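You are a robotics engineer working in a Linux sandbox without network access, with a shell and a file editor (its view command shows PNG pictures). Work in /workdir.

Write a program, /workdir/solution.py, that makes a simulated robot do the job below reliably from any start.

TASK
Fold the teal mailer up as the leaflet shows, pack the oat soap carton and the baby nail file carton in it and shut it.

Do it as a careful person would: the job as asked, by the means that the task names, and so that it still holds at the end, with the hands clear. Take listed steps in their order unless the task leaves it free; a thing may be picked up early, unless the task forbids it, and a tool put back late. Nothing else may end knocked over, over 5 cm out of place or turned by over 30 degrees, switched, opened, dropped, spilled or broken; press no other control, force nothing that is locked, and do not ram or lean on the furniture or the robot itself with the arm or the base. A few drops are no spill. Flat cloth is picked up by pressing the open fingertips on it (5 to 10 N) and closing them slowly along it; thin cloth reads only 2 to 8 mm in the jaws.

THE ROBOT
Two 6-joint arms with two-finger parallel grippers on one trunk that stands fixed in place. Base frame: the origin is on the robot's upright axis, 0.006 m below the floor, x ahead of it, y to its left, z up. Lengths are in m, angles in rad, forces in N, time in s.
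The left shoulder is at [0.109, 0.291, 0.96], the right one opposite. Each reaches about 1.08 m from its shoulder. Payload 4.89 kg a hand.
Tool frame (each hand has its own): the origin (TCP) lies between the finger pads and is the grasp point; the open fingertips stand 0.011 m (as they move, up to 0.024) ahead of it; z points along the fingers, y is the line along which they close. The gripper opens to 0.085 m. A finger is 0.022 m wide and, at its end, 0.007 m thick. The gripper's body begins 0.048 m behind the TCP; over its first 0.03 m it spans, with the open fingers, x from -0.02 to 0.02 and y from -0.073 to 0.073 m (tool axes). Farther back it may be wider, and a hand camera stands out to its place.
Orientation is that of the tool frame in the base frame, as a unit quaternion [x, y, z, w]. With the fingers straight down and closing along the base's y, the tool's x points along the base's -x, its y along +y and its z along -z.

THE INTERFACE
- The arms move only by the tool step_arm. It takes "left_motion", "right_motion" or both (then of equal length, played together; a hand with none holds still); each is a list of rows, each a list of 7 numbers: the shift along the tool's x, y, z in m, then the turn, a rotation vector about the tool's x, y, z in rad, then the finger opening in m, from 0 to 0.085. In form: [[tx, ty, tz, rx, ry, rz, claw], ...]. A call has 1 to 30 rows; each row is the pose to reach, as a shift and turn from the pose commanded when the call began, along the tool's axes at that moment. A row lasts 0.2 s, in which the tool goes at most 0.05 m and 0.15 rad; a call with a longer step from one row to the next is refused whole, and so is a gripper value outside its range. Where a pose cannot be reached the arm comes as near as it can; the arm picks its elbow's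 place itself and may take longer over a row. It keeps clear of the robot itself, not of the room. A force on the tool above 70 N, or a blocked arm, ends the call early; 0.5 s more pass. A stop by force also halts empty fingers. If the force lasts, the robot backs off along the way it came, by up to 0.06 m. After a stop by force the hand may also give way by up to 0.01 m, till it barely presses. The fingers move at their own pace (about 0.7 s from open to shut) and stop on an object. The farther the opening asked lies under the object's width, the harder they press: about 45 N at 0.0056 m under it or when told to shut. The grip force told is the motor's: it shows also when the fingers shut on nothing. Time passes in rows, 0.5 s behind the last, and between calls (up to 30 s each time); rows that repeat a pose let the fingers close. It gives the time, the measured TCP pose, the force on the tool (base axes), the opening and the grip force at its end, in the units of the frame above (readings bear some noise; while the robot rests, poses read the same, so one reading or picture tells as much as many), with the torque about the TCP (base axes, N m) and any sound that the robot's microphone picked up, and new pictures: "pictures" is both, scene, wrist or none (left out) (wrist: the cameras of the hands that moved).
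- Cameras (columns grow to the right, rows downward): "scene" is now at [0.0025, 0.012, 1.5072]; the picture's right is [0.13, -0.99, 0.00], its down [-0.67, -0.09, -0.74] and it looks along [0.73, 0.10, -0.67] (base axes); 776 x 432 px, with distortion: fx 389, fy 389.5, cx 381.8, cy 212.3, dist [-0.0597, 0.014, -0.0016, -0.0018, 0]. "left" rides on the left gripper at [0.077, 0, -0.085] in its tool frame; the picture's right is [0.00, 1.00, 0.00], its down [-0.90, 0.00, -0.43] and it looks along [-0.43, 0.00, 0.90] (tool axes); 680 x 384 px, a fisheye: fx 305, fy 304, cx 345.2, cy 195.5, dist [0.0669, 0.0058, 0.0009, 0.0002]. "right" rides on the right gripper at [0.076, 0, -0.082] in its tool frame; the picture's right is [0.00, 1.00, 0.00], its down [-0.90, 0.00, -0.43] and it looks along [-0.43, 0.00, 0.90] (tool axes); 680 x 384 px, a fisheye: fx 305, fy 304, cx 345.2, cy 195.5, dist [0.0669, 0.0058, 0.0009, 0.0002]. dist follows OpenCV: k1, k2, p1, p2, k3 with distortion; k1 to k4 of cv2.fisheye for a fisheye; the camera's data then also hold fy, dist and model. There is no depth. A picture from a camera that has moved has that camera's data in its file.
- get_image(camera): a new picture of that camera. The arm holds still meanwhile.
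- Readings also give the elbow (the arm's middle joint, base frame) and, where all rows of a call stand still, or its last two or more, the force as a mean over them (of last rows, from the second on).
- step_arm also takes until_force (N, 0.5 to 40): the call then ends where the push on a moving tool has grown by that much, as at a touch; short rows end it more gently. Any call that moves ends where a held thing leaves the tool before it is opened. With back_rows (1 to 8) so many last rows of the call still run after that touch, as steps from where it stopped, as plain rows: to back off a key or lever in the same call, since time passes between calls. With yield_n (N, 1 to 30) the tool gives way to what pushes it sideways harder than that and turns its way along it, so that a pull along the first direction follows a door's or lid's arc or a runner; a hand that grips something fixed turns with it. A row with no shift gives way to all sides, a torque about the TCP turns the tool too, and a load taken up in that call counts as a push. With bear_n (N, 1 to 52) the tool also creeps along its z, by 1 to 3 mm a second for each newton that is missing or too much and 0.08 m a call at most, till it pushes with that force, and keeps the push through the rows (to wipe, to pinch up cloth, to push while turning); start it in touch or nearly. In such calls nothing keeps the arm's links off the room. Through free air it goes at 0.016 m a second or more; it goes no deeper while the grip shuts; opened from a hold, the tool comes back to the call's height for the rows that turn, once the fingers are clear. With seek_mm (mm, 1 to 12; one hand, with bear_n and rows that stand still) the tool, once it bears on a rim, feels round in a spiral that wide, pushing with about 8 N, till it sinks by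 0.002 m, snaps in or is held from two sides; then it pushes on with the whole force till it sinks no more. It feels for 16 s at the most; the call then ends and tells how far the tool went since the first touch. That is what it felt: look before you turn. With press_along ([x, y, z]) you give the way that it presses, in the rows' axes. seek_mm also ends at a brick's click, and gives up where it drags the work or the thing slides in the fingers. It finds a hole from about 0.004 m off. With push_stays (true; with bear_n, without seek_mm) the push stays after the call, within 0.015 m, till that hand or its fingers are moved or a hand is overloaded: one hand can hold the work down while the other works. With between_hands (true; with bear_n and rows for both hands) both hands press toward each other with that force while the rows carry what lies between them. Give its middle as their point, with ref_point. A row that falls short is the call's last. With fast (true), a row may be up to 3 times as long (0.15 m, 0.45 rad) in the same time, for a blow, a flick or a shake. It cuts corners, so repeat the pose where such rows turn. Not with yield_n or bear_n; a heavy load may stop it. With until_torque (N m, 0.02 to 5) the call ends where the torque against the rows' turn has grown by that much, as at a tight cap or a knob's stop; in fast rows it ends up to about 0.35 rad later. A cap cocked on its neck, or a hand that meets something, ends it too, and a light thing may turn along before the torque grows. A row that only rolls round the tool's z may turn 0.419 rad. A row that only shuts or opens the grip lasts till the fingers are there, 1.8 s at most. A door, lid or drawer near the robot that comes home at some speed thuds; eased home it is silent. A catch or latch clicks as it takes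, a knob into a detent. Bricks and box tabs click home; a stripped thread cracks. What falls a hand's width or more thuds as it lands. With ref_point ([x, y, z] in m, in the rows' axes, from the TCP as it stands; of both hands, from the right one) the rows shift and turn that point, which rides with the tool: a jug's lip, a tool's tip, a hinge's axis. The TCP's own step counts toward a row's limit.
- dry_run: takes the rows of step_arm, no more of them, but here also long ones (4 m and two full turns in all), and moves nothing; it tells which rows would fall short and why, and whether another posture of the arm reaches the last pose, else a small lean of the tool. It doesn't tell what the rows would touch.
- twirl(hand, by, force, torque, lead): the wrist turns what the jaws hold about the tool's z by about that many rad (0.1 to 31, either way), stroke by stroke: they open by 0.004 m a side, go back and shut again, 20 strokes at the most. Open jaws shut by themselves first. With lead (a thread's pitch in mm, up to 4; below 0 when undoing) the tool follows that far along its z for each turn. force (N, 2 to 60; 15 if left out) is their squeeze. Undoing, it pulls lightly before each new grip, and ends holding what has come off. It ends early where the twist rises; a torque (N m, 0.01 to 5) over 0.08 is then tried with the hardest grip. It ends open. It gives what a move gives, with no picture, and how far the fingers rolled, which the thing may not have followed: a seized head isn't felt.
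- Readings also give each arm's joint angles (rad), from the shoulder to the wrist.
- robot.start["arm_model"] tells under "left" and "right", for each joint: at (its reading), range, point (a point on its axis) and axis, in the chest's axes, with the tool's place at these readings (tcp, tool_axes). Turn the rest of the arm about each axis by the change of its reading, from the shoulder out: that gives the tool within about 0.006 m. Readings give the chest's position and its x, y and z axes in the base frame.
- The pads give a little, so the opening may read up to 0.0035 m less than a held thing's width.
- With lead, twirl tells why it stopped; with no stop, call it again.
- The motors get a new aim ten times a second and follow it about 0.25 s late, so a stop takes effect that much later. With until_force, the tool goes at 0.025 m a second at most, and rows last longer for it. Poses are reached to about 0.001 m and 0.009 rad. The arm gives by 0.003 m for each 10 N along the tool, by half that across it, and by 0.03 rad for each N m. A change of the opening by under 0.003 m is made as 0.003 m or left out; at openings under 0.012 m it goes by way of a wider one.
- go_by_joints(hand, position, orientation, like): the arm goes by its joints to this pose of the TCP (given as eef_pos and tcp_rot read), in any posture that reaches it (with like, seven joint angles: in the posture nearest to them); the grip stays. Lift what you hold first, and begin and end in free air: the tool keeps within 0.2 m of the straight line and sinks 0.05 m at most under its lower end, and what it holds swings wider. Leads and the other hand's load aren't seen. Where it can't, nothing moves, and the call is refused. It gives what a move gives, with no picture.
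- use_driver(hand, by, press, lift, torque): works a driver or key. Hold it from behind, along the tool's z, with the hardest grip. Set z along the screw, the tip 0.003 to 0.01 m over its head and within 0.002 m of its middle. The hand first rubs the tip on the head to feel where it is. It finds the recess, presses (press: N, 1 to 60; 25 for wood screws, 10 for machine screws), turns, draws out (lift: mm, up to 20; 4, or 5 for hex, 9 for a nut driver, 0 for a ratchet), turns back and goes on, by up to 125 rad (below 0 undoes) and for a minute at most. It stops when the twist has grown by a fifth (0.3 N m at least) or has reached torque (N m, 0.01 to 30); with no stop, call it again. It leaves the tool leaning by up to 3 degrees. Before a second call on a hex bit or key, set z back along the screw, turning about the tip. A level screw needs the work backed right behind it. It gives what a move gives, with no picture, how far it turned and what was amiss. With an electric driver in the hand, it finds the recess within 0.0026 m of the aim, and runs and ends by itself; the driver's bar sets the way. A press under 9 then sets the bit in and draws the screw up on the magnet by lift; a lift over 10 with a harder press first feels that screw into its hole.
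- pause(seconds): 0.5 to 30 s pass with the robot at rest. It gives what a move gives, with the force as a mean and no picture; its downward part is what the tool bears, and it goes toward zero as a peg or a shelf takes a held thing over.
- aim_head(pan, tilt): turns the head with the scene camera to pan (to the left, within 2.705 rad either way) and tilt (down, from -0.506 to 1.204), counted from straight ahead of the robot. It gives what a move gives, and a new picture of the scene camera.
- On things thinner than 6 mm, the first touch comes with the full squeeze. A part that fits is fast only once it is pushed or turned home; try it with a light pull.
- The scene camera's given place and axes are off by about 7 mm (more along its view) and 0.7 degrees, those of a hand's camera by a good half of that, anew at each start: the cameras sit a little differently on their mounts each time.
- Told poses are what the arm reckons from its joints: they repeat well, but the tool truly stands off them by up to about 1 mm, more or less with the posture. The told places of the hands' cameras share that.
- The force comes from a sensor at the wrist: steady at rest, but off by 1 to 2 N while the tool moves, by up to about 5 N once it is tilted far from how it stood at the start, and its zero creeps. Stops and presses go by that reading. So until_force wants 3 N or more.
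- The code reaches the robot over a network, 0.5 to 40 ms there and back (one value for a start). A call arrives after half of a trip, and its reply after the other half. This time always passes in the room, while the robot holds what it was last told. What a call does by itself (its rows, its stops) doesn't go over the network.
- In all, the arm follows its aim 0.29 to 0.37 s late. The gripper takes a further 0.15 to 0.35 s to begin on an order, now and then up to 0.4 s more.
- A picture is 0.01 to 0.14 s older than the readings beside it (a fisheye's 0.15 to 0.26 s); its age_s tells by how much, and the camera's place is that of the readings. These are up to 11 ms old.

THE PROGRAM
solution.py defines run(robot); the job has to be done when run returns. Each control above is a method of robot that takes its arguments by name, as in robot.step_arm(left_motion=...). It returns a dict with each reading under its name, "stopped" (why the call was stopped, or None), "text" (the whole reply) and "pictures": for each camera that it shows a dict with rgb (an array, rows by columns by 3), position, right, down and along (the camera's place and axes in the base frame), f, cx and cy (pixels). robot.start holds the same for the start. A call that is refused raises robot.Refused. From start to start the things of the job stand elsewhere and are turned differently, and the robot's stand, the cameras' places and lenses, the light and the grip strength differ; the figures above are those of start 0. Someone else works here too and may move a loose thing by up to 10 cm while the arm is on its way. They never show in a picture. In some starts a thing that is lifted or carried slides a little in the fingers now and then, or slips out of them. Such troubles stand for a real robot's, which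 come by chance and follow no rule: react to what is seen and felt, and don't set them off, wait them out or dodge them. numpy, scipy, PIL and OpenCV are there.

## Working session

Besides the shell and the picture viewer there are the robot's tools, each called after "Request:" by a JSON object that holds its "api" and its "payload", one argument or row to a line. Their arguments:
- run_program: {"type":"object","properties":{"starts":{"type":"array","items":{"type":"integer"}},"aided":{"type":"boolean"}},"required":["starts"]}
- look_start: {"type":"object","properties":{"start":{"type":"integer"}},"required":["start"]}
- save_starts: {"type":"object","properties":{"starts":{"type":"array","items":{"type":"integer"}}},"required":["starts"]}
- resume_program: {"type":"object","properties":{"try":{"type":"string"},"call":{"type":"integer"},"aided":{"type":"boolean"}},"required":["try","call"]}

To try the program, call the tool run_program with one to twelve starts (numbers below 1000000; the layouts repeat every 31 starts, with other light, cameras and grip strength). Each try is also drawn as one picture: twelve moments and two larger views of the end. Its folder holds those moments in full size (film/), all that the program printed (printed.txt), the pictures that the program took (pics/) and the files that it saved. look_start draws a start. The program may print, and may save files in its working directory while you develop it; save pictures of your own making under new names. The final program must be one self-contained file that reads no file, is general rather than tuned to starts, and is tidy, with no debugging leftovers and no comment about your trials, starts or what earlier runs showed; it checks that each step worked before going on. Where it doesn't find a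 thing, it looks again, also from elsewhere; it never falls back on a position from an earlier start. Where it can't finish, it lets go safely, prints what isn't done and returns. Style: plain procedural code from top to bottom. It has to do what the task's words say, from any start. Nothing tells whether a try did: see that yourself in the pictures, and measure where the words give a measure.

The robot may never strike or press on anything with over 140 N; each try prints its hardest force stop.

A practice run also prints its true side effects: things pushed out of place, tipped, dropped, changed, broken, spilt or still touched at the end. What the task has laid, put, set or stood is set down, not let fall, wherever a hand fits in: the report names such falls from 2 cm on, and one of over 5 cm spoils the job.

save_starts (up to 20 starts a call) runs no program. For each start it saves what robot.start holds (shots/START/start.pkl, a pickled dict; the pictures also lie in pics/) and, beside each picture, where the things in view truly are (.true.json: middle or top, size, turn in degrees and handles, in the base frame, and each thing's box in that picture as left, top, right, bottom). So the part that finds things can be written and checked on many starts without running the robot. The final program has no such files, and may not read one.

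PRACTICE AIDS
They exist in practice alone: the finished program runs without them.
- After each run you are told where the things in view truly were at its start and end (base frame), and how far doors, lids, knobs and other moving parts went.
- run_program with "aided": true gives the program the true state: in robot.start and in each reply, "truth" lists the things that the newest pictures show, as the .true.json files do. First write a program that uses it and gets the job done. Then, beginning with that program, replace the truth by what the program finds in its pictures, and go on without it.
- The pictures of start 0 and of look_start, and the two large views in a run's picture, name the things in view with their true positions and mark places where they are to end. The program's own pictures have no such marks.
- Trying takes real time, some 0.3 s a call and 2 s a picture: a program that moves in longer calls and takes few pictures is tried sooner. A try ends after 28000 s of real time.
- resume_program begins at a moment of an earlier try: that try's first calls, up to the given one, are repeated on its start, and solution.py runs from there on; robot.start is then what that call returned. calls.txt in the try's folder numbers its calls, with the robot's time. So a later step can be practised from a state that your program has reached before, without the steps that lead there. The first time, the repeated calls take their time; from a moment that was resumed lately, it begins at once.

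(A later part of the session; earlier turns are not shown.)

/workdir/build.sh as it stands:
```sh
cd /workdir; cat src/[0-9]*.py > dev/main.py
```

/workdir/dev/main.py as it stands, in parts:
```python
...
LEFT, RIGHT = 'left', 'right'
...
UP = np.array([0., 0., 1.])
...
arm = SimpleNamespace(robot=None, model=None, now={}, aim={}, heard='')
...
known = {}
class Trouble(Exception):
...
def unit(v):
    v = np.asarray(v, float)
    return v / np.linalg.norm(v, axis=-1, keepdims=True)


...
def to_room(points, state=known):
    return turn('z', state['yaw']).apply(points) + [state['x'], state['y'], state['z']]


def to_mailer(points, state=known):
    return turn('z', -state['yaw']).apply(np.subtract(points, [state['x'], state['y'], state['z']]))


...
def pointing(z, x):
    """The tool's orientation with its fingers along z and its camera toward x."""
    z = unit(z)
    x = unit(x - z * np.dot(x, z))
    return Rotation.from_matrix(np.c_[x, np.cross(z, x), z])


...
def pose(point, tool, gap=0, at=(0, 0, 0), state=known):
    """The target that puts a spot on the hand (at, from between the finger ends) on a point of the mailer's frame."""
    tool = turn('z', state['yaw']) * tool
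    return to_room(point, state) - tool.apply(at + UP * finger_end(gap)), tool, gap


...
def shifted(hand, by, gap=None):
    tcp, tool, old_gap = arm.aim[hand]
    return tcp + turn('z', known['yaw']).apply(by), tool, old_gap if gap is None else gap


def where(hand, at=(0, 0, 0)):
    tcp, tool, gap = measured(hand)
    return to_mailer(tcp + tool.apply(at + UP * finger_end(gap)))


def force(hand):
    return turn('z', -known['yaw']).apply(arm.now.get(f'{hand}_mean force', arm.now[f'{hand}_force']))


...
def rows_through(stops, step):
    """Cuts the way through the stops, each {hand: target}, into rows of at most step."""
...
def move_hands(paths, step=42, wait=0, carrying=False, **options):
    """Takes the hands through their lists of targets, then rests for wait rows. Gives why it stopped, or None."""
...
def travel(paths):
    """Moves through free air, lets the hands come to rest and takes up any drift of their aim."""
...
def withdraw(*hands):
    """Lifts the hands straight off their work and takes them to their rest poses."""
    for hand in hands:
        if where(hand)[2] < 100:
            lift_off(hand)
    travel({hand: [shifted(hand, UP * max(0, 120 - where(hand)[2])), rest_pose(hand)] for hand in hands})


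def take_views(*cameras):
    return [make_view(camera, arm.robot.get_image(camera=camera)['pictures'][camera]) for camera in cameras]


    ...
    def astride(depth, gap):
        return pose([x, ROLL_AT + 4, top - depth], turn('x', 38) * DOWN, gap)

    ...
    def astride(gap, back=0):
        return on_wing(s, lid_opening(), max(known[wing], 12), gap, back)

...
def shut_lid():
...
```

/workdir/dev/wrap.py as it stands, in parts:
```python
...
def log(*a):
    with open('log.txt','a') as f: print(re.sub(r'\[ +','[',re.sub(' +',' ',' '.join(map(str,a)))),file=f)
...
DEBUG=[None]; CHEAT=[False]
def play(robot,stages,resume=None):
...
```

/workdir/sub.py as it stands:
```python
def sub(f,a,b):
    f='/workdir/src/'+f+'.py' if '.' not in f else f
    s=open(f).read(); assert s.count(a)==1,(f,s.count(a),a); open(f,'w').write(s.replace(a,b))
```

```bash
cd /workdir && for s in 1001 1002 1003 1004 1005; do echo "# $s"; grep "seat_side\|fold_side" runs/084_start$s/log.txt | cut -c1-170 | sed 's/seat_side/S/'; done
```

```text
# 1001
167 S:1070 l[-91.7 16.9 24.3] F[-6.1 -0.6 6.8] g9.4/19.9 M[-2. 1.5 0.9 -0.9 0. ] li=123 lt=57
168 S:1079 l[-91.6 17. 23.9] F[-1.4 -2.4 31.9] g9.4/19.5 li=120 lt=59
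169 S:1079 l[-91.6 17.1 23.7] F[-1.6 -6.6 40.7] g9.7/19.8 
170 S:1079 l[-92.3 14. 16.9] F[3. -8.3 40.4] g12.2/0.0 li=109 lt=70
171 S:1079 l[-92.3 13.9 16.6] F[1.7 -7.5 46.6] g12.2/0.2 
172 S:1079 l[-92.4 13.5 16.3] F[1.7 -6.9 55.7] g12.2/0.1 
173 S:1079 l[-92.4 13.2 15.9] F[1.8 -6.1 65.2] g12.2/0.2 
174 S:1082 l[-93.1 17.1 20.5] F[0.8 -0.3 0.3] g12.2/1.0 M[-3. 2.5 1.9 -1.9 0. ] li=116 lt=62 rbe=81 rfe=80
175 S:1070 l[-91.4 16.7 21.2] F[-2.6 -0.7 1.5] g9.7/25.9 M[-2. 2.5 0.9 -1.9 0. ] li=121 lt=58
176 S:1079 l[-91.3 16.7 21.1] F[-1.3 -5. 28. ] g9.7/25.8 
177 S:1079 l[-91.2 16.8 20.9] F[-1.6 -5.7 36.8] g9.7/25.6 
178 S:1079 l[-91.1 16.6 20.9] F[-1.9 -6.6 42.9] g9.7/26.0 li=119 lt=61
179 S:1079 l[-91.4 15. 16.9] F[2.7 -6.1 47.8] g12.2/1.4 li=109 lt=70
180 S:1079 l[-91.4 14.7 16.4] F[2. -5.4 56.7] g12.2/1.3 
181 S:1079 l[-91.4 14.4 16. ] F[2.1 -4.2 64.3] g12.2/0.7 
182 S:1082 l[-92. 17.4 21.4] F[0.4 -1.4 0.7] g12.2/0.0 M[-3. 3.5 1.9 -1.9 0. ] li=116 lt=61
183 S:1070 l[-90.8 17.1 22.4] F[-3.6 -1.1 3.4] g9.7/26.9 M[-1. 3.5 0.9 -1.9 0. ] li=121 lt=59 rfe=82 rbe=83
184 S:1079 l[-90.8 17.1 22.2] F[-2.1 -2.5 30.1] g9.7/26.7 
185 S:1079 l[-90.8 17.2 22.1] F[-2.5 -5.9 39. ] g9.7/27.2 
186 S:1079 l[-90.6 17.3 22.1] F[-2.7 -7.3 44.7] g9.7/26.9 lt=61
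187 S:1079 l[-90.7 14.5 14.8] F[0.5 -7.6 46. ] g12.2/0.1 heard: click, click li=85 lt=95
188 S:1082 l[-91.4 17.2 20.8] F[1.6 -0.6 -0.3] g12.2/0.9 M[-2. 4.5 2.9 -1.9 1. ]
190 fold_side:1093 l[-92.2 -19.1 91.3] F[-0.3 -0.2 0.7] g30.2/0.1 
236 S:1070 r[90.8 16.7 22.6] F[0.4 -1.7 4. ] g9.4/25.2 H45 ri=122 rt=58
237 S:1079 r[90.9 16.6 22.5] F[2. -3.7 24.5] g9.4/24.8 H47 
238 S:1079 r[90.8 16.8 22.5] F[3.1 -4.6 31.6] g9.4/24.6 H47 
239 S:1079 r[90.6 16.9 22.2] F[4.8 -6.1 38.3] g9.4/24.9 H46 ri=120 rt=60
240 S:1079 r[90.6 17. 22.1] F[6. -7.4 45.9] g9.4/25.0 H45 
241 S:1079 r[89.8 14.1 14.5] F[-2.6 -8. 42. ] g11.9/0.0 H46 heard: click, click ri=86 rt=95
242 S:1082 r[92.4 16. 19.2] F[-4.5 -2.8 -3.3] g12.2/2.1 H48 
245 fold_side:1093 r[92.2 -19.8 92.4] F[-0.4 -1. 0.4] g29.9/0.2 
# 1002
167 S:1070 l[-92.8 17.5 25.6] F[-4.5 -2.5 7.6] g10.8/16.7 M[-3.8 1.6 -0.3 -1. 0. ] li=125 lt=52
168 S:1079 l[-93.9 16.6 17.5] F[-0.9 -1. 3.1] g10.1/4.9 STOP stopped in row 3 (left hand): the held thing left the tool li=111 lt=69 rfe=74
169 S:1079 l[-93.7 17. 17.5] F[-2.6 -0.4 17.9] g10.1/27.4 
170 S:1079 l[-93.6 17.1 17.5] F[-2.5 -5.8 20.7] g9.6/27.0 M[-3.8 2.6 -0.3 -1. 0. ]
171 S:1079 l[-93.5 17.1 17.4] F[-2.6 0.2 35.1] g9.6/26.9 
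172 S:1079 l[-93.5 17.2 17.4] F[-2.9 -3. 42.2] g9.6/27.1 
173 S:1079 l[-93.2 16.6 13.8] F[1.9 -3.5 44. ] g12.5/0.1 heard: click, click li=85 lt=95
174 S:1082 l[-94.4 17.1 21.1] F[-0.2 -1.3 -0.3] g12.5/0.1 
177 fold_side:1093 l[-93.8 -19.5 91.3] F[-0.3 -0.8 -0.5] g30.5/0.1 
222 S:1070 r[89.3 16.9 21.4] F[0.7 -1.6 4. ] g12.0/10.5 H45 STOP stopped in row 11 (right hand): the held thing left the tool rt=51
223 S:1070 r[90.4 17.1 21.2] F[3.6 -3.2 0.6] g10.1/5.7 H45 ri=121 rt=58
224 S:1079 r[90.4 17.7 20.1] F[5. -4.9 15.2] g9.6/6.0 H44 
225 S:1079 r[90.6 17.8 19.4] F[4.8 -3.4 20.4] g9.1/4.4 H46 rt=60
226 S:1079 r[90.7 17.6 18.3] F[5.6 -3.7 26.1] g9.6/5.2 H45 ri=111 rt=69
227 S:1079 r[90.5 17.6 17.1] F[7.7 -5.2 31. ] g9.1/5.5 H45 heard: click, click ri=100 rt=80
228 S:1082 r[90.6 17.2 18.7] F[2.3 -3.3 -4.1] g9.6/5.6 H49 M[1.1 0.1 0.7 -0.2 0. ] back=89 front=89
231 fold_side:1093 r[90.3 -18.7 93. ] F[1.2 -1.7 1.8] g30.0/0.0 M[0.1 1. -0.3 -0.2 0. ]
# 1003
170 S:1070 l[-89.6 16.5 22.4] F[-0.3 -0.9 0.2] g9.2/29.6 M[0.2 -0.2 0.9 -0.6 0. ] lt=59
171 S:1079 l[-89.4 17. 22.3] F[-2.4 -3.1 22.5] g9.2/30.5 M[0.2 0.8 0.9 -0.6 0. ] rbe=83
172 S:1079 l[-89.4 17.1 22.5] F[-3. -4.6 30.3] g9.2/30.8 
173 S:1079 l[-89.4 17.3 21.9] F[-4. -5.8 37.2] g9.5/30.3 li=115 lt=65
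174 S:1079 l[-89.2 17.1 19.6] F[-3.3 -6.4 40.9] g9.5/32.5 heard: click, click li=100 lt=81
175 S:1082 l[-89. 17.3 21.9] F[-0.7 -2.4 -2. ] g9.5/31.3 M[1.2 0.8 1.9 -0.6 1. ] rfe=83
178 fold_side:1093 l[-88.9 -19.3 92.6] F[0.6 -0.9 -2.2] g30.4/0.0 M[1.2 1.8 0.9 -0.6 0. ]
223 S:1070 r[91.2 17.3 22.2] F[4.7 -3.4 0.5] g9.2/6.1 H45 rt=60
224 S:1079 r[91.3 17.5 19.7] F[2.9 -6.7 17.8] g9.2/6.7 H44 ri=114 rt=66
225 S:1079 r[91.1 17.7 18.1] F[3.4 -7.1 23.2] g9.5/8.1 H44 heard: click, click ri=100 rt=80
226 S:1082 r[91.3 17.7 18.2] F[0.3 -4.8 -3.5] g9.5/7.4 H47 M[1.8 0. 0.9 0. 0. ]
229 fold_side:1093 r[92. -19.3 92.9] F[1.2 -3. -0.7] g30.1/0.1 M[1.8 0. 0.9 0. 0. ]
# 1004
167 S:1070 l[-91.1 16.9 24.2] F[-0.5 0.3 6.6] g10.4/12.8 M[-2.3 0.2 0.2 -0.5 0. ] li=124 lt=54
168 S:1079 l[-91.6 15.9 17.7] F[0.5 1.4 4.4] g9.6/7.6 STOP stopped in row 3 (left hand): the held thing left the tool li=112 lt=68
169 S:1079 l[-91.7 16.2 17.7] F[-1.5 -4.9 19.9] g9.6/7.0 
170 S:1079 l[-91.6 16.4 17.7] F[-1.9 -6. 27.8] g9.6/7.1 
171 S:1079 l[-91.6 16.5 17.5] F[-1.8 -3.5 35.7] g9.6/7.0 
172 S:1079 l[-91.8 16.3 17.5] F[-2.3 -4.1 43.3] g9.6/7.7 li=110 lt=70
173 S:1079 l[-91.2 15.9 14.3] F[1.4 -3.9 47.5] g12.0/0.0 heard: click, click li=86 lt=95 rbe=80 rfe=80
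174 S:1082 l[-92.5 17.5 20.4] F[0.8 -0. 0.3] g12.0/0.6 M[-2.3 0.2 2.2 -0.5 1. ]
177 fold_side:1093 l[-92.8 -20. 92.2] F[-0. 0.4 0.9] g30.0/0.1 
223 S:1070 r[90.2 17. 23.2] F[1.9 -1.8 3.9] g10.4/7.5 H44 ri=122 rt=56
224 S:1079 r[90.5 17.1 19.2] F[4.8 -3.5 19.6] g9.6/5.4 H45 rt=59
225 S:1079 r[90.7 17.2 18. ] F[4.5 -3.7 23.8] g9.2/5.7 H45 ri=108 rt=72
226 S:1079 r[91. 16.4 16.5] F[-1.1 -1. 1.9] g9.6/5.2 H47 STOP heard: click, click stopped in row 1 (right hand): the held thing left the tool ri=98 rt=82
227 S:1079 r[90.8 16.7 16. ] F[5.1 -7. 31.5] g9.6/6.1 H45 ri=94 rt=86
228 S:1082 r[90.8 17. 17.2] F[1.5 -4.3 -1.6] g9.6/5.7 H47 
231 fold_side:1093 r[90.3 -18.8 91.2] F[-0.5 -1.6 -0.5] g30.0/0.1 M[-0.1 1.9 0.2 -0.3 0. ]
# 1005
168 S:1070 l[-92.1 16.8 25.6] F[-6.9 -2.1 9. ] g10.8/16.9 M[-3.1 1.9 1. -0.9 0. ] li=124 lt=54
169 S:1079 l[-92.9 17.1 24. ] F[-3.2 -4.4 29.6] g9.7/11.0 li=120 lt=60
170 S:1079 l[-92.7 17.5 21.1] F[-3.9 -3.1 31.9] g9.7/12.0 
171 S:1079 l[-92.9 17.5 19.2] F[-3.9 -4.2 36.2] g9.7/12.0 li=110 lt=70
172 S:1079 l[-92.6 17.4 17.8] F[-4.1 -4.6 44.8] g9.9/12.1 heard: click, click li=100 lt=81
173 S:1082 l[-92.4 16.7 21.4] F[-1.9 -2.6 0.8] g9.7/10.2 M[-3.1 1.9 3. -0.9 1. ]
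175 fold_side:1093 l[-92.1 -19.5 92.2] F[0.5 -0.9 0.5] g29.9/0.1 M[-4. 3. 1. -0.9 0. ]
220 S:1070 r[91.2 17. 22.9] F[2. 0.4 4.6] g9.2/18.3 H47 ri=122 rt=57
221 S:1079 r[91.3 17.1 22.8] F[1.5 -1.9 22.9] g9.2/17.5 H46 
222 S:1079 r[91.2 17.1 22.7] F[2.6 -3. 29.3] g9.2/17.8 H45 ri=120 rt=60
223 S:1079 r[91.4 17.4 22.6] F[3.8 -4.5 35.9] g9.2/18.6 H44 
224 S:1079 r[91.4 17.6 22.4] F[5.1 -5.8 42.1] g9.2/18.7 H44 
225 S:1079 r[90.2 14.5 14.6] F[-0.4 -6.6 37.5] g12.4/0.0 H44 heard: click, click ri=86 rt=95
226 S:1082 r[92.8 17.4 19.9] F[-2.6 0.4 -2.2] g12.4/1.2 H47 
229 fold_side:1093 r[92.5 -19.3 91.9] F[0.1 0.6 0.8] g30.4/0.0 
```

```bash
cd /workdir && python3 - <<'E'
from sub import sub
sub('60_fold','''        push = np.linalg.norm(force(hand))
        if push > hardest:
            break
        if push > 40 and gap < 10:
''','''        push, clicked = np.linalg.norm(force(hand)), 'click' in arm.heard
        pressed_home = clicked and gap > 10 and push > 37
        if pressed_home or push > hardest:
            break
        if (clicked or push > 40) and gap < 10:
''')
sub('60_fold','''        stopped = move_hands({hand: [astride(depth + 7 * (push > 62), gap)]}, step=6, wait=3 * int(push > 40))
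        if stopped or push > 62 or arm.heard.count('click') > 1:
''','''        stopped = move_hands({hand: [astride(depth + 7 * (push > 62), gap)]}, step=6, wait=3 * int(clicked or push > 40))
        if stopped or push > 62:
''')
E
cat src/70_pack.py; cat src/90_run.py; cat full.py; grep -h SLID runs/0[5-8]*/log.txt | awk '{print $2,$3,$4}' | sort | uniq -c | sort -rn | head -5; grep -h SLID runs/0[5-8]*/log.txt | wc -l
```

```text
# ---------------------------------------------------------------- packing the cartons

def foot_of(carton):
    return to_mailer([carton[key] for key in 'xyz'])


def laid_at(carton, point):
    """The same carton with its foot on a point of the mailer's frame and its length along Y."""
    return dict(carton, yaw=known['yaw'], **dict(zip('xyz', to_room(point))))


def berth(name, carton, s):
    """The carton's place on this side of the floor: a finger's thickness from the other one, well behind the tuck flap."""
    return np.array([s * (57 + carton['wide'] / 2 - USUAL_SIZE[name]['wide']),
                     min(12, known['deep'] - 4 - carton['long'] / 2), CARD])


def on_carton(carton, lean, gap, back=0):
    """The fingers either side of the carton, or so far short of it; near a side wall they lean away from that."""
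    x, y, _ = foot_of(carton)
    roll = -np.sign(x) * np.clip(1.1 * (abs(x) + carton['wide'] / 2 - 48), 0, 25) * (abs(x) < 85 and abs(y) < 55)
    point = [0, 8 * sind(lean), carton.get('grasp height', 3) + 11 * sind(lean) + carton['wide'] / 2 * sind(abs(roll))]
    return *pose(point, turn('y', roll) * turn('x', lean) * DOWN, carton['wide'], (0, 0, back), carton)[:2], gap


def lies_packed(carton):
    """Whether the carton is inside, clear of where the lid's wings and tuck flap go."""
    x, y, _ = to_mailer(np.c_[carton_corners(carton), [0] * 4]).T
    return abs(x).max() < known['wide'] - 15 and 6 - known['deep'] < y.min() and y.max() < known['deep']


def toward_shoulder(hand, point):
    """The heading with which a hand at this point has its camera toward its shoulder."""
    x, y, _ = to_mailer(shoulder(hand)) - point
    return np.degrees(np.arctan2(x, -y))


def look_inside(hand):
    tool = lean_for_reach(hand, [0, 20, 125], DOWN, 'y') * DOWN
    travel({hand: [shifted(hand, UP * max(0, 110 - where(hand)[2])), pose([0, 20, 10], tool, 84, (0, 0, 115))]})
    return take_views(hand)[0]


def look_for(name):
    """Looks for a carton on the tray, between the tray and the mailer, in the mailer, and last from the head."""
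    tray = to_mailer([*known['tray'].mean(0), known['z']])
    for point, back in ((tray, 170), (np.array([210, 40, 0]), 170), (tray + [50, 50, 0], 260)):
        tool = turn('z', toward_shoulder(RIGHT, point)) * turn('x', 25) * DOWN
        travel({RIGHT: [pose(point, tool, 84, (0, 0, back))]})
        carton = find_carton(*take_views(RIGHT), name)
        if carton and foot_of(carton)[0] > known['wide']:
            return carton
    withdraw(RIGHT)
    carton = find_carton(look_inside(LEFT), name)
    withdraw(LEFT)
    travel({RIGHT: [rest_pose(RIGHT, 430)]})
    carton = carton or find_carton(*take_views('scene'), name)
    if not carton:
        raise Trouble(f'the {name} was not found')
    return carton


def lid_clearance(hand, target):
    rims = np.concatenate([np.linspace(a, b, 5) @ axes.T[:2] + origin for axes, origin, outline in folded(known)
                           for a, b in zip(outline, np.roll(outline, 1, 0))])
    balls = arm_balls(hand, target)[:34]
    return (np.linalg.norm(rims[rims[:, 2] > known['z'] + 75, None] - balls[:, :3], axis=2) - balls[:, 3]).min()


def both_ways(carton):
    """The carton as seen from either of its ends, as far as a wrist can turn that way."""
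    headings = (carton['yaw'] - known['yaw'] + np.array([0, 180])) % 360 - 180
    return [dict(carton, yaw=known['yaw'] + heading) for heading in headings if abs(heading) < 125]


def awkwardness(hand, targets):
    """Grows as the arm comes near the lid at these targets; infinite if it would meet the lid or fall short."""
    if min(spare_reach(hand, target) for target in targets) < 8:
        return np.inf
    tight = max(0, -min(lid_clearance(hand, target) for target in targets))
    return 2 * tight if tight < 20 else np.inf


def choose_grasp(carton, goal):
    """The hand, the carton turned to its better end, and the lean with which to carry it to the goal; or None."""
    def cost(grasp):
        hand, turned, lean = grasp
        if spare_reach(hand, on_carton(laid_at(turned, goal + 75 * UP), lean, 70)) < 8:
            return np.inf
        targets = [on_carton(dict(turned, z=turned['z'] + up), lean, 70) for up in (0, 35)]
        return lean + abs(turned['yaw'] - known['yaw']) / 6 + 15 * (hand == LEFT) + awkwardness(hand, targets)

    best = min(product((RIGHT, LEFT), both_ways(carton), range(0, 37, 6)), key=cost)
    return best if cost(best) < np.inf else None


def draw_nearer(name, carton):
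    """Slides a carton that is too far off to be grasped along the tray, with shut fingers that lean over its far side."""
    def stroke(turned, lean, roll):
        return [pose([np.sign(roll) * (drawn - carton['wide'] / 2 - 14), 8 * sind(lean), carton['high'] + z],
                     turn('y', roll) * turn('x', lean) * DOWN, state=turned)
                for drawn, z in ((50, 70), (-8, 12), (-11, -10), (min(105, 3.5 * abs(roll)), -5))]

    def cost(stance):
        return stance[1] / 4 + abs(stance[2]) + awkwardness(RIGHT, stroke(*stance))

    best = min(product(both_ways(carton), (0, 10, 20), range(-46, 47, 4)), key=cost)
    if cost(best) == np.inf:
        raise Trouble(f'the {name} is out of reach')
    travel({RIGHT: stroke(*best)[:2]})
    move(RIGHT, *stroke(*best)[2:], until_force=6)
    travel({RIGHT: [shifted(RIGHT, 50 * UP)]})
    known['tray touched'] = True


def reach_round(hand, name, carton, lean):
    """Brings the open fingers down either side of the carton, looking on the way. Gives the carton as last seen."""
    for back, tolerance in ((130, 60), (55, 12)):
        travel({hand: [on_carton(carton, lean, carton['wide'] + 22, back)]})
        view, = take_views(hand)
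        seen = (back > 100 and find_carton(view, name)) or see_again(view, name, carton, dict(x=4, y=4, yaw=6, wide=4))
        if not seen or np.linalg.norm(foot_of(seen) - foot_of(carton)) > tolerance:
            return None
        carton = {**carton, **seen, 'yaw': carton['yaw'] + (seen['yaw'] - carton['yaw'] + 90) % 180 - 90}
    if move(hand, on_carton(carton, lean, carton['wide'] + 22), until_force=5, wait=2):
        return None
    slide = slid_by(hand, name, carton)
    return carton if slide is not None and np.hypot(*slide[:2]) < 8 else None


def grip_lightly(hand, carton, lean):
    """Jaws sent well under a carton's width crush it, so each stroke ends just a hair tighter. Gives the opening."""
    gap = carton['wide'] + 3.5
    while gap > carton['wide'] - 3:
        move(hand, *[on_carton(carton, lean, gap + 7)] * 2, on_carton(carton, lean, gap), wait=3)
        squeeze = arm.now[f'{hand}_finger_force']
        if squeeze > 1.8:
            return gap
        gap -= .15 if squeeze > .5 else .35
    return None


def slid_by(hand, name, carton):
    """How far the held carton is from where it should be, or None if it has left the fingers."""
    seen = see_again(*take_views(hand), name, carton, dict(x=4, y=4, z=4))
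    return foot_of(seen) - foot_of(carton) if seen and seen['z'] > carton['z'] - carton['high'] else None


def carry_in(hand, name, carton, lean, gap, s):
    """Carries the carton low over the table, lifts it over the wall and sets it down. Tells whether it got there."""
    goal, over = berth(name, carton, s), known['high'] + 12
    stops = [dict(carton, z=carton['z'] + 33), laid_at(carton, [200, 0, 36])] if abs(foot_of(carton)[0]) > 85 else []
    if stops:
        if move(hand, *[on_carton(stop, lean, gap) for stop in stops], step=25, wait=2, carrying=True):
            return False
        track([HAND[-SIDE[hand]], 'scene'])
        slide = slid_by(hand, name, stops[-1])
        if slide is None and arm.now[f'{hand}_finger_force'] < .7:
            return False
        y = 0 if slide is None else -np.clip(slide[1], -12, 12)
        goal[1] += y
        stops = [laid_at(carton, point) for point in ([145, 0, over], [goal[0], y, over], [goal[0], y, over - 20])]
        if move(hand, *[on_carton(stop, lean, gap) for stop in stops], step=25, carrying=True):
            return False
    # A finger that lands on the other carton ends the way down early; the hand then moves aside and goes on.
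    for aside in (0, 3, 6):
        path = [on_carton(laid_at(carton, goal + [s * aside, 0, z]), min(lean, 30), gap) for z in (3, -1.5)]
        if aside:
            move(hand, (np.r_[path[0][0][:2], measured(hand)[0][2] + 3], *path[0][1:]), carrying=True)
        move(hand, *path, until_force=4, carrying=True)
        if measured(hand)[0][2] < path[0][0][2] + 4:
            break
    if where(hand)[2] < 30:
        return True
    stops = [laid_at(carton, point) for point in ([*goal[:2], over], [180, 0, over], [180, 0, 0])]
    move(hand, *[on_carton(stop, lean, gap) for stop in stops], step=15, carrying=True)
    return False


def pass_lid(hand):
    """On its way to and from the tray the left hand goes round the front of the open lid."""
    if hand == LEFT:
        travel({RIGHT: [rest_pose(RIGHT, 430)]})
        move(LEFT, shifted(LEFT, UP * max(0, 60 - where(LEFT)[2])), pose([185, -25, 140], turn('y', -15) * DOWN, 84))


def pack_carton(name, s):
    for attempt in range(8):
        # A carton that has been drawn or dropped may lie against the tray's rim, so the fingers then stay above that.
        carton = {**look_for(name), 'grasp height': 10 if attempt % 4 else 3}
        if lies_packed(carton):
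            return
        grasp = choose_grasp(carton, berth(name, carton, s))
        if not grasp:
            draw_nearer(name, carton)
            continue
        hand, carton, lean = grasp
        pass_lid(hand)
        carton = reach_round(hand, name, carton, lean)
        gap = carton and grip_lightly(hand, carton, lean)
        arrived = gap and carry_in(hand, name, carton, lean, gap, s)
        if carton:
            tcp, tool, gap = shifted(hand, 0 * UP, carton['wide'] + 9)
            travel({hand: [(tcp, tool, gap)] * 3 + [(tcp + tool.apply(-30 * UP), tool, gap)]})
        if where(hand)[0] > known['wide']:
            pass_lid(hand)
        carton = arrived and find_carton(look_inside(hand), name)
        withdraw(hand)
        if carton and lies_packed(carton):
            return
    raise Trouble(f'the {name} could not be packed')


def pack_cartons():
    """Packs the carton that is easier to reach first, on the side of the floor that is farther from the tray."""
    far = {name: np.linalg.norm(foot_of(look_for(name)) - to_mailer(shoulder(RIGHT))) for name in (SOAP, FILES)}
    for name, s in zip(sorted(far, key=far.get), (-1, 1)):
        known['packed'].append(s)
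        pack_carton(name, s)
    withdraw(LEFT, RIGHT)


# ---------------------------------------------------------------- the job

def push_tray_back():
    """The light tray follows a finger that catches its rim, or a carton that is drawn along it; spread fingers push it back."""
    for pushes_left in (2, 1, 0) if known['tray touched'] else ():
        clear_view(RIGHT)
        tray = find_tray(*take_views('scene'), known['edge'])
        if tray is None or not 22 < np.linalg.norm((tray - known['tray']).mean(0)) < 160:
            return
        if not pushes_left:
            raise Trouble('the tray did not slide back to its place')
        here, home = (to_mailer([*corners.mean(0), known['z'] + 4]) for corners in (tray, known['tray']))
        way = unit(home - here)
        rim = min(r for r in range(140) if cv2.pointPolygonTest(tray, to_room(here - r * way)[:2].tolist(), False) < 0)
        start, tool = here - (rim + 30) * way, pointing(-UP, -way)
        travel({RIGHT: [pose(start + z * UP, tool, 50) for z in (130, 80)]})
        move(RIGHT, pose(start, tool, 50), pose(home - (rim + 8) * way, tool, 50), until_force=6)
        travel({RIGHT: [shifted(RIGHT, 12 * UP - 8 * way), shifted(RIGHT, 110 * UP - 8 * way)]})


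def let_go():
    """Opens each hand a little and backs it off along its fingers."""
    for hand in (LEFT, RIGHT):
        tcp, tool, gap = arm.aim[hand]
        gap = min(84, gap + 15)
        try:
            move_hands({hand: [(tcp, tool, gap)] * 3 + [(tcp + 30 * UP - tool.apply(70 * UP), tool, gap)]}, step=15)
        except arm.robot.Refused as refusal:
            print(f'The {hand} hand could not be backed off: {refusal}')


def run(robot):
    begin(robot)
    steps = [(lay_blank_ready, 'laying the blank ready'),
             (fold_walls_and_ears, 'folding the front and back wall with their ears'),
             (fold_sides, 'rolling and locking the side walls'),
             (pack_cartons, 'packing both cartons'),
             (fold_lid_flaps, "folding the lid's flaps"),
             (shut_lid, 'shutting the lid'),
             (push_tray_back, 'seeing that the tray is in its place')]
    for index, (step, _) in enumerate(steps):
        try:
            step()
        except (Trouble, robot.Refused) as trouble:
            let_go()
            print(f'Stopped: {trouble}. Not done: {", ".join(words for _, words in steps[index:])}.')
            return
    print('The mailer is folded, packed and shut.')
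import sys; sys.path.insert(0,'/workdir/dev')
from wrap import *
from main import *
def walls():
    DEBUG[0]="scene"; fold_back_wall()
def home():
    DEBUG[0]='scene'; shut_lid()
STAGES=[("place",lay_blank_ready),("walls",fold_walls_and_ears),('sides',fold_sides),('pack',pack_cartons),('flaps',fold_lid_flaps),('home',home),('tray',push_tray_back)]
def run(robot):
    play(robot,STAGES)
     16 None  
      8 [0. 0. 0.]
      6 [0. 0. 0.5]
      4 [0.5 -0.3 -0.2]
      4 [0. 0.2 0.
378
```

```bash
cd /workdir && python3 - <<'E'
import glob,re,numpy as np
for f in sorted(glob.glob('runs/0[5-8]*/log.txt')):
    L=[l for l in open(f) if l.startswith('SLID')]
    o=[]
    for l in L:
        if 'None' in l: o.append('None'); continue
        v=np.array([float(x) for x in re.findall(r'-?\d+\.?\d*(?:e-?\d+)?',l)])
        if abs(v).max()>3: o.append(str(v))
    if o: print(f.split('/')[1],len(L),o)
E
cat src/80_lid.py
```

```text
052_start1 4 ['None', '[ 0.5 -4.5  0.5]', '[-0.5 -4.6  1.8]']
053_start27 6 ['None', 'None', 'None', 'None', 'None', 'None']
055_start27 5 ['None']
055_start30 4 ['[-0.1  1.  -4.8]']
055_start44 5 ['None']
055_start5 4 ['[ 0.6  0.3 -3.5]']
056_start31 12 ['None', 'None', 'None', 'None', 'None']
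071_start103 4 ['None']
071_start124 6 ['[-1.4  0.6 -3.2]']
071_start137 4 ['None']
# ---------------------------------------------------------------- shutting the lid

def lid_opening():
    return 180 - known['back'] - known['lid']


def on_lid(opening, point):
    """A point of the lid's own frame (y from its hinge along it, z to its inner side), with the lid so far open."""
    return [0, known['deep'] + 1, known['high'] + 1.5] + turn('x', 180 - opening).apply(point)


def on_wing(s, opening, wing, gap=0, back=0, lower=0):
    """The pads on both faces of a wing; the fingers come slantwise over its outer corner."""
    bent, out = turn('y', -s * wing), np.array([s * sind(38), cosd(38), 0])
    point = [s * (known['wide'] - 11.6), 0, 0] + bent.apply([s * 30, 62, 0] + back * out)
    return pose(on_lid(opening, point) - lower * UP, turn('x', 180 - opening) * bent * pointing(-out, [s, 0, 0]), gap)


def pinch_wing(s):
    hand, wing = HAND[s], f'{HAND[s]} wing'

    def astride(gap, back=0):
        return on_wing(s, lid_opening(), max(known[wing], 12), gap, back)

    for _ in range(3):
        travel({hand: [astride(64, 70)]})
        track([hand, 'scene'])
        move(hand, astride(64, 60), *[astride(gap) for gap in (64, 44, 26, 12, 0)], step=20, wait=3)
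        if 1 < measured(hand)[2] < 6:
            known[wing] = max(known[wing], 12)
            return
        travel({hand: [astride(64), astride(64), astride(64, 70), rest_pose(hand)]})
        track(CAMERAS, 'lid', wing, guesses=[{wing: angle} for angle in range(1, 92, 15)])
    raise Trouble(f'the {wing} could not be pinched')


def let_wing_go(s):
    """Opens just a little, and outward, so that the inner finger passes the tuck flap on its way back."""
    tcp, tool, gap = shifted(HAND[s], [3 * s, 0, 0], 14)
    back, aside = tcp - tool.apply(44 * UP), turn('z', known['yaw']).apply([40 * s, 0, 0])
    travel({HAND[s]: [(point, tool, gap) for point in (tcp, tcp, tcp, back, back + aside)]})


def swing_lid(opening, wings):
    """Swings the lid by the held wings, {side: angle}, and bends them to these angles on the way.

    Two hands keep the mailer lightly pressed on the table, or the cartons would creep to where the tuck flap goes."""
    paths = {HAND[s]: [on_wing(s, *angles, lower=2.5 * (len(wings) - 1)) for angles in np.linspace(
        (lid_opening(), known[f'{HAND[s]} wing']), (opening, wing), 14)] for s, wing in wings.items()}
    if move_hands(paths, step=15, wait=2):
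        raise Trouble('the lid could not be swung')
    known.update({f'{HAND[s]} wing': wing for s, wing in wings.items()}, lid=180 - opening - known['back'])


def fold_tuck_flap():
    """Bends the tuck flap just past square, and no farther, for it is its spring that keeps the lid shut."""
    tool, opening = turn('y', -15) * DOWN, lid_opening()

    def against(a, clear=0):
        point = [50, 2 * known['deep'] - 3.1, 0] + turn('x', a).apply([0, 42, -1.5 - clear])
        return pose(on_lid(opening, point), tool, 0, (11 * np.clip(3 * cosd(a + 90 - opening), -1, 1), 7, 0))

    travel({LEFT: [pose([-130, 60, 265], tool), pose([45, 92, 250], tool), against(0, 21)]})
    move(LEFT, *[against(a) for a in np.linspace(0, 100, 12)], wait=18)
    travel({LEFT: [against(a) for a in np.linspace(100, 40, 5)] + [against(40, 30), pose([-170, 30, 245], tool, 64)]})
    known['tuck'] = 54
    track([LEFT, 'scene'], 'tuck')


def on_right_wall():
    """The spot on top of the right wall, and the tool's orientation, for holding the mailer down clear of its lid."""
    return np.array([known['wide'] + 6, 0, known['high'] + 1]), turn('y', 10) * pointing(-UP, [1, 0, 0])


def fold_lid_flaps():
    """Folds the tuck flap and both wings, and lowers the lid by its wings until they are inside the side walls."""
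    track(CAMERAS, 'lid', 'left wing')
    pinch_wing(-1)
    swing_lid(90, {-1: known['left wing']})
    pinch_wing(1)
    if known['tuck'] < 35:
        let_wing_go(-1)
        fold_until('tuck', 35, fold_tuck_flap)
        pinch_wing(-1)
    wings = {-1: 94, 1: 94}
    swing_lid(100, wings)
    swing_lid(80, wings)
    # The hands take the mailer along: away till the left wrist has room to leave its wing, and into the right arm's reach.
    known.update(zip('xyz', to_room([0, max(0, 630 - np.hypot(*to_mailer(shoulder(LEFT))[:2])), 0])))
    known.update(zip('xyz', to_room([1.3 * max(0, 20 - spare_reach(RIGHT, pose(*on_right_wall()))), 0, 0])))
    swing_lid(56, wings)


def on_top(opening, lean, gap, back=0):
    """The left hand with its rear finger on the lid and its other finger out beyond the lid's front edge."""
    tool = turn('x', lean) * turn('y', -20) * pointing(-UP, [-1, 0, 0])
    return pose(on_lid(opening, [0, 2 * known['deep'] - 35.1, -1.5]), tool, gap, (11, gap / 2, back))


def in_fork(opening, tuck, back=0):
    """The lid's front edge in the fork of the left fingers, which hold the tuck flap at this angle."""
    _, y, z = turn('x', 180 - opening).apply([0, 32, 1.5] + turn('x', tuck).apply([0, 36, -1.5]))
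    return on_top(opening, np.degrees(np.arctan2(-z, -y)), np.hypot(y, z), back)


def take_lid_in_fork():
    """The finger on the nearly level tuck flap keeps the lid from springing up when its second wing is let go."""
    let_wing_go(-1)
    travel({LEFT: [rest_pose(LEFT)]})
    track([LEFT, 'scene'], 'tuck')
    known['tuck'] = max(72, known['tuck'])
    travel({LEFT: [in_fork(lid_opening(), known['tuck'], back) for back in (65, 30)]})
    move(LEFT, in_fork(lid_opening(), known['tuck']), step=8)
    let_wing_go(1)


def pin_mailer():
    """The light mailer would slide from under the lid's spring, so the right hand presses on its right wall."""
    ridge, tool = on_right_wall()
    travel({RIGHT: [pose(ridge + [60, 0, 50], tool)]})
    track([RIGHT, 'scene'], 'lid')
    hold_down(RIGHT, ridge, tool, (10,))


def steer_tuck_flap_in():
    """Lowers the lid in the fork and bends the flap in behind the front wall. Tells whether it went freely."""
    for opening, tuck in ((52, 80), (49, 92), (44, 106), (37, 120), (29, 121), (22, 117)):
        move(LEFT, in_fork(min(opening, lid_opening()), tuck), step=5, wait=1)
        if force(LEFT)[2] > 20 or where(RIGHT)[2] < known['high'] - 8:
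            return False
    move(LEFT, *[on_top(*stage) for stage in ((22, 30, 44), (21, 20, 50), (19, 10, 56), (15, 0, 60))], step=8)
    return True


def lid_is_shut():
    """Looks from low beside the lid, where a gap or a flap left outside would show."""
    withdraw(LEFT)
    withdraw(RIGHT)
    travel({LEFT: [pose([-200, 20, 50], turn('y', -55) * DOWN, 84)]})
    guesses = [{'lid': 180 - known['back'] - opening, 'tuck': tuck, 'left wing': wings, 'right wing': wings}
               for opening, wings in zip(range(0, 91, 10), [90] * 7 + [75, 55, 55]) for tuck in (90, 65, 40)]
    views = track(CAMERAS, 'lid', guesses=guesses)
    travel({LEFT: [rest_pose(LEFT)]})
    # Fitted from above, the lid's rim can't be mistaken for the top of a wall.
    known['lid'] -= 5
    refine(views, dict(lid=15, x=10, y=10, yaw=5))
    return lid_opening() < 3.5 and max(score(views, tuck=tuck) for tuck in range(-15, 61, 15)) < 1.05 * score(views)


def shut_lid():
    for attempt in range(4):
        flap_is_in = lid_opening() <= 20
        if flap_is_in:
            travel({LEFT: [on_top(30, 0, 60, back) for back in (40, 0)]})
        elif lid_opening() < 45:
            break
        else:
            if attempt:
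                fold_lid_flaps()
            take_lid_in_fork()
        pin_mailer()
        if flap_is_in or steer_tuck_flap_in():
            move(LEFT, *[on_top(opening, -1, 60) for opening in (10, 4, 0, -6 - 3 * attempt)], step=3, wait=15, until_force=25)
        if lid_is_shut():
            return
    raise Trouble('the lid is not shut with its flaps inside')
```

```bash
cd /workdir && sh build.sh && cat > inject.py <<'E'
import sys,os; sys.path.insert(0,'/workdir/dev')
from wrap import *
from main import *
import main as m
START=int(os.getcwd().split('start')[-1]); CASE=START%4
# (which carrying call, share of the way)
DROP={0:(1,.75),1:(5,.8),2:(2,.3),3:(2,.97)}[CASE]
move0=m.move; count=[0]
def move(hand,*targets,**o):
    if o.get('carrying') and 'until_force' not in o or o.get('carrying') and len(targets)==2 and count[0]%3==2:
        count[0]+=1
        if count[0]==DROP[0]:
            rows=rows_through([{hand:t} for t in targets],8); rows=[r[hand] for r in rows[:int(len(rows)*DROP[1])]]
            tcp,tool,gap=rows[-1]
            move0(hand,*rows); move0(hand,*[(tcp,tool,gap+8)]*5); move0(hand,*[(tcp,tool,gap)]*3); log('INJECTED DROP',where(hand)); take_views('scene')
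            return 'left the tool'
    return move0(hand,*targets,**o)
m.move=move
def home():
    DEBUG[0]='scene'; shut_lid()
def shove():
    tray=known['tray']; here=to_mailer([*tray.mean(0),known['z']+4]); way=unit([(1,.2,0),(0,1,0),(-.6,.8,0),(-.5,-.8,0)][CASE])
    rim=min(r for r in range(140) if cv2.pointPolygonTest(tray,to_room(here-r*way)[:2].tolist(),False)<0)
    start,tool=here-(rim+25)*way,pointing(-UP,-way if CASE<3 else way)
    travel({RIGHT:[pose(start+z*UP,tool,50) for z in (130,80)]})
    move0(RIGHT,pose(start,tool,50),pose(start+85*way,tool,50),until_force=6)
    travel({RIGHT:[shifted(RIGHT,12*UP-8*way),shifted(RIGHT,110*UP-8*way)]}); withdraw(RIGHT); known['tray touched']=True
STAGES=[("place",lay_blank_ready),("walls",fold_walls_and_ears),('sides',fold_sides),('pack',pack_cartons),('flaps',fold_lid_flaps),('home',home),('shove',shove),('tray',push_tray_back)]
def run(robot):
    play(robot,STAGES)
E
cp inject.py solution.py; python3 -c "
for s in [400,401,402,407]: print(s,s%31,s%4)"
```

```text
400 28 0
401 29 1
402 30 2
407 4 3
```

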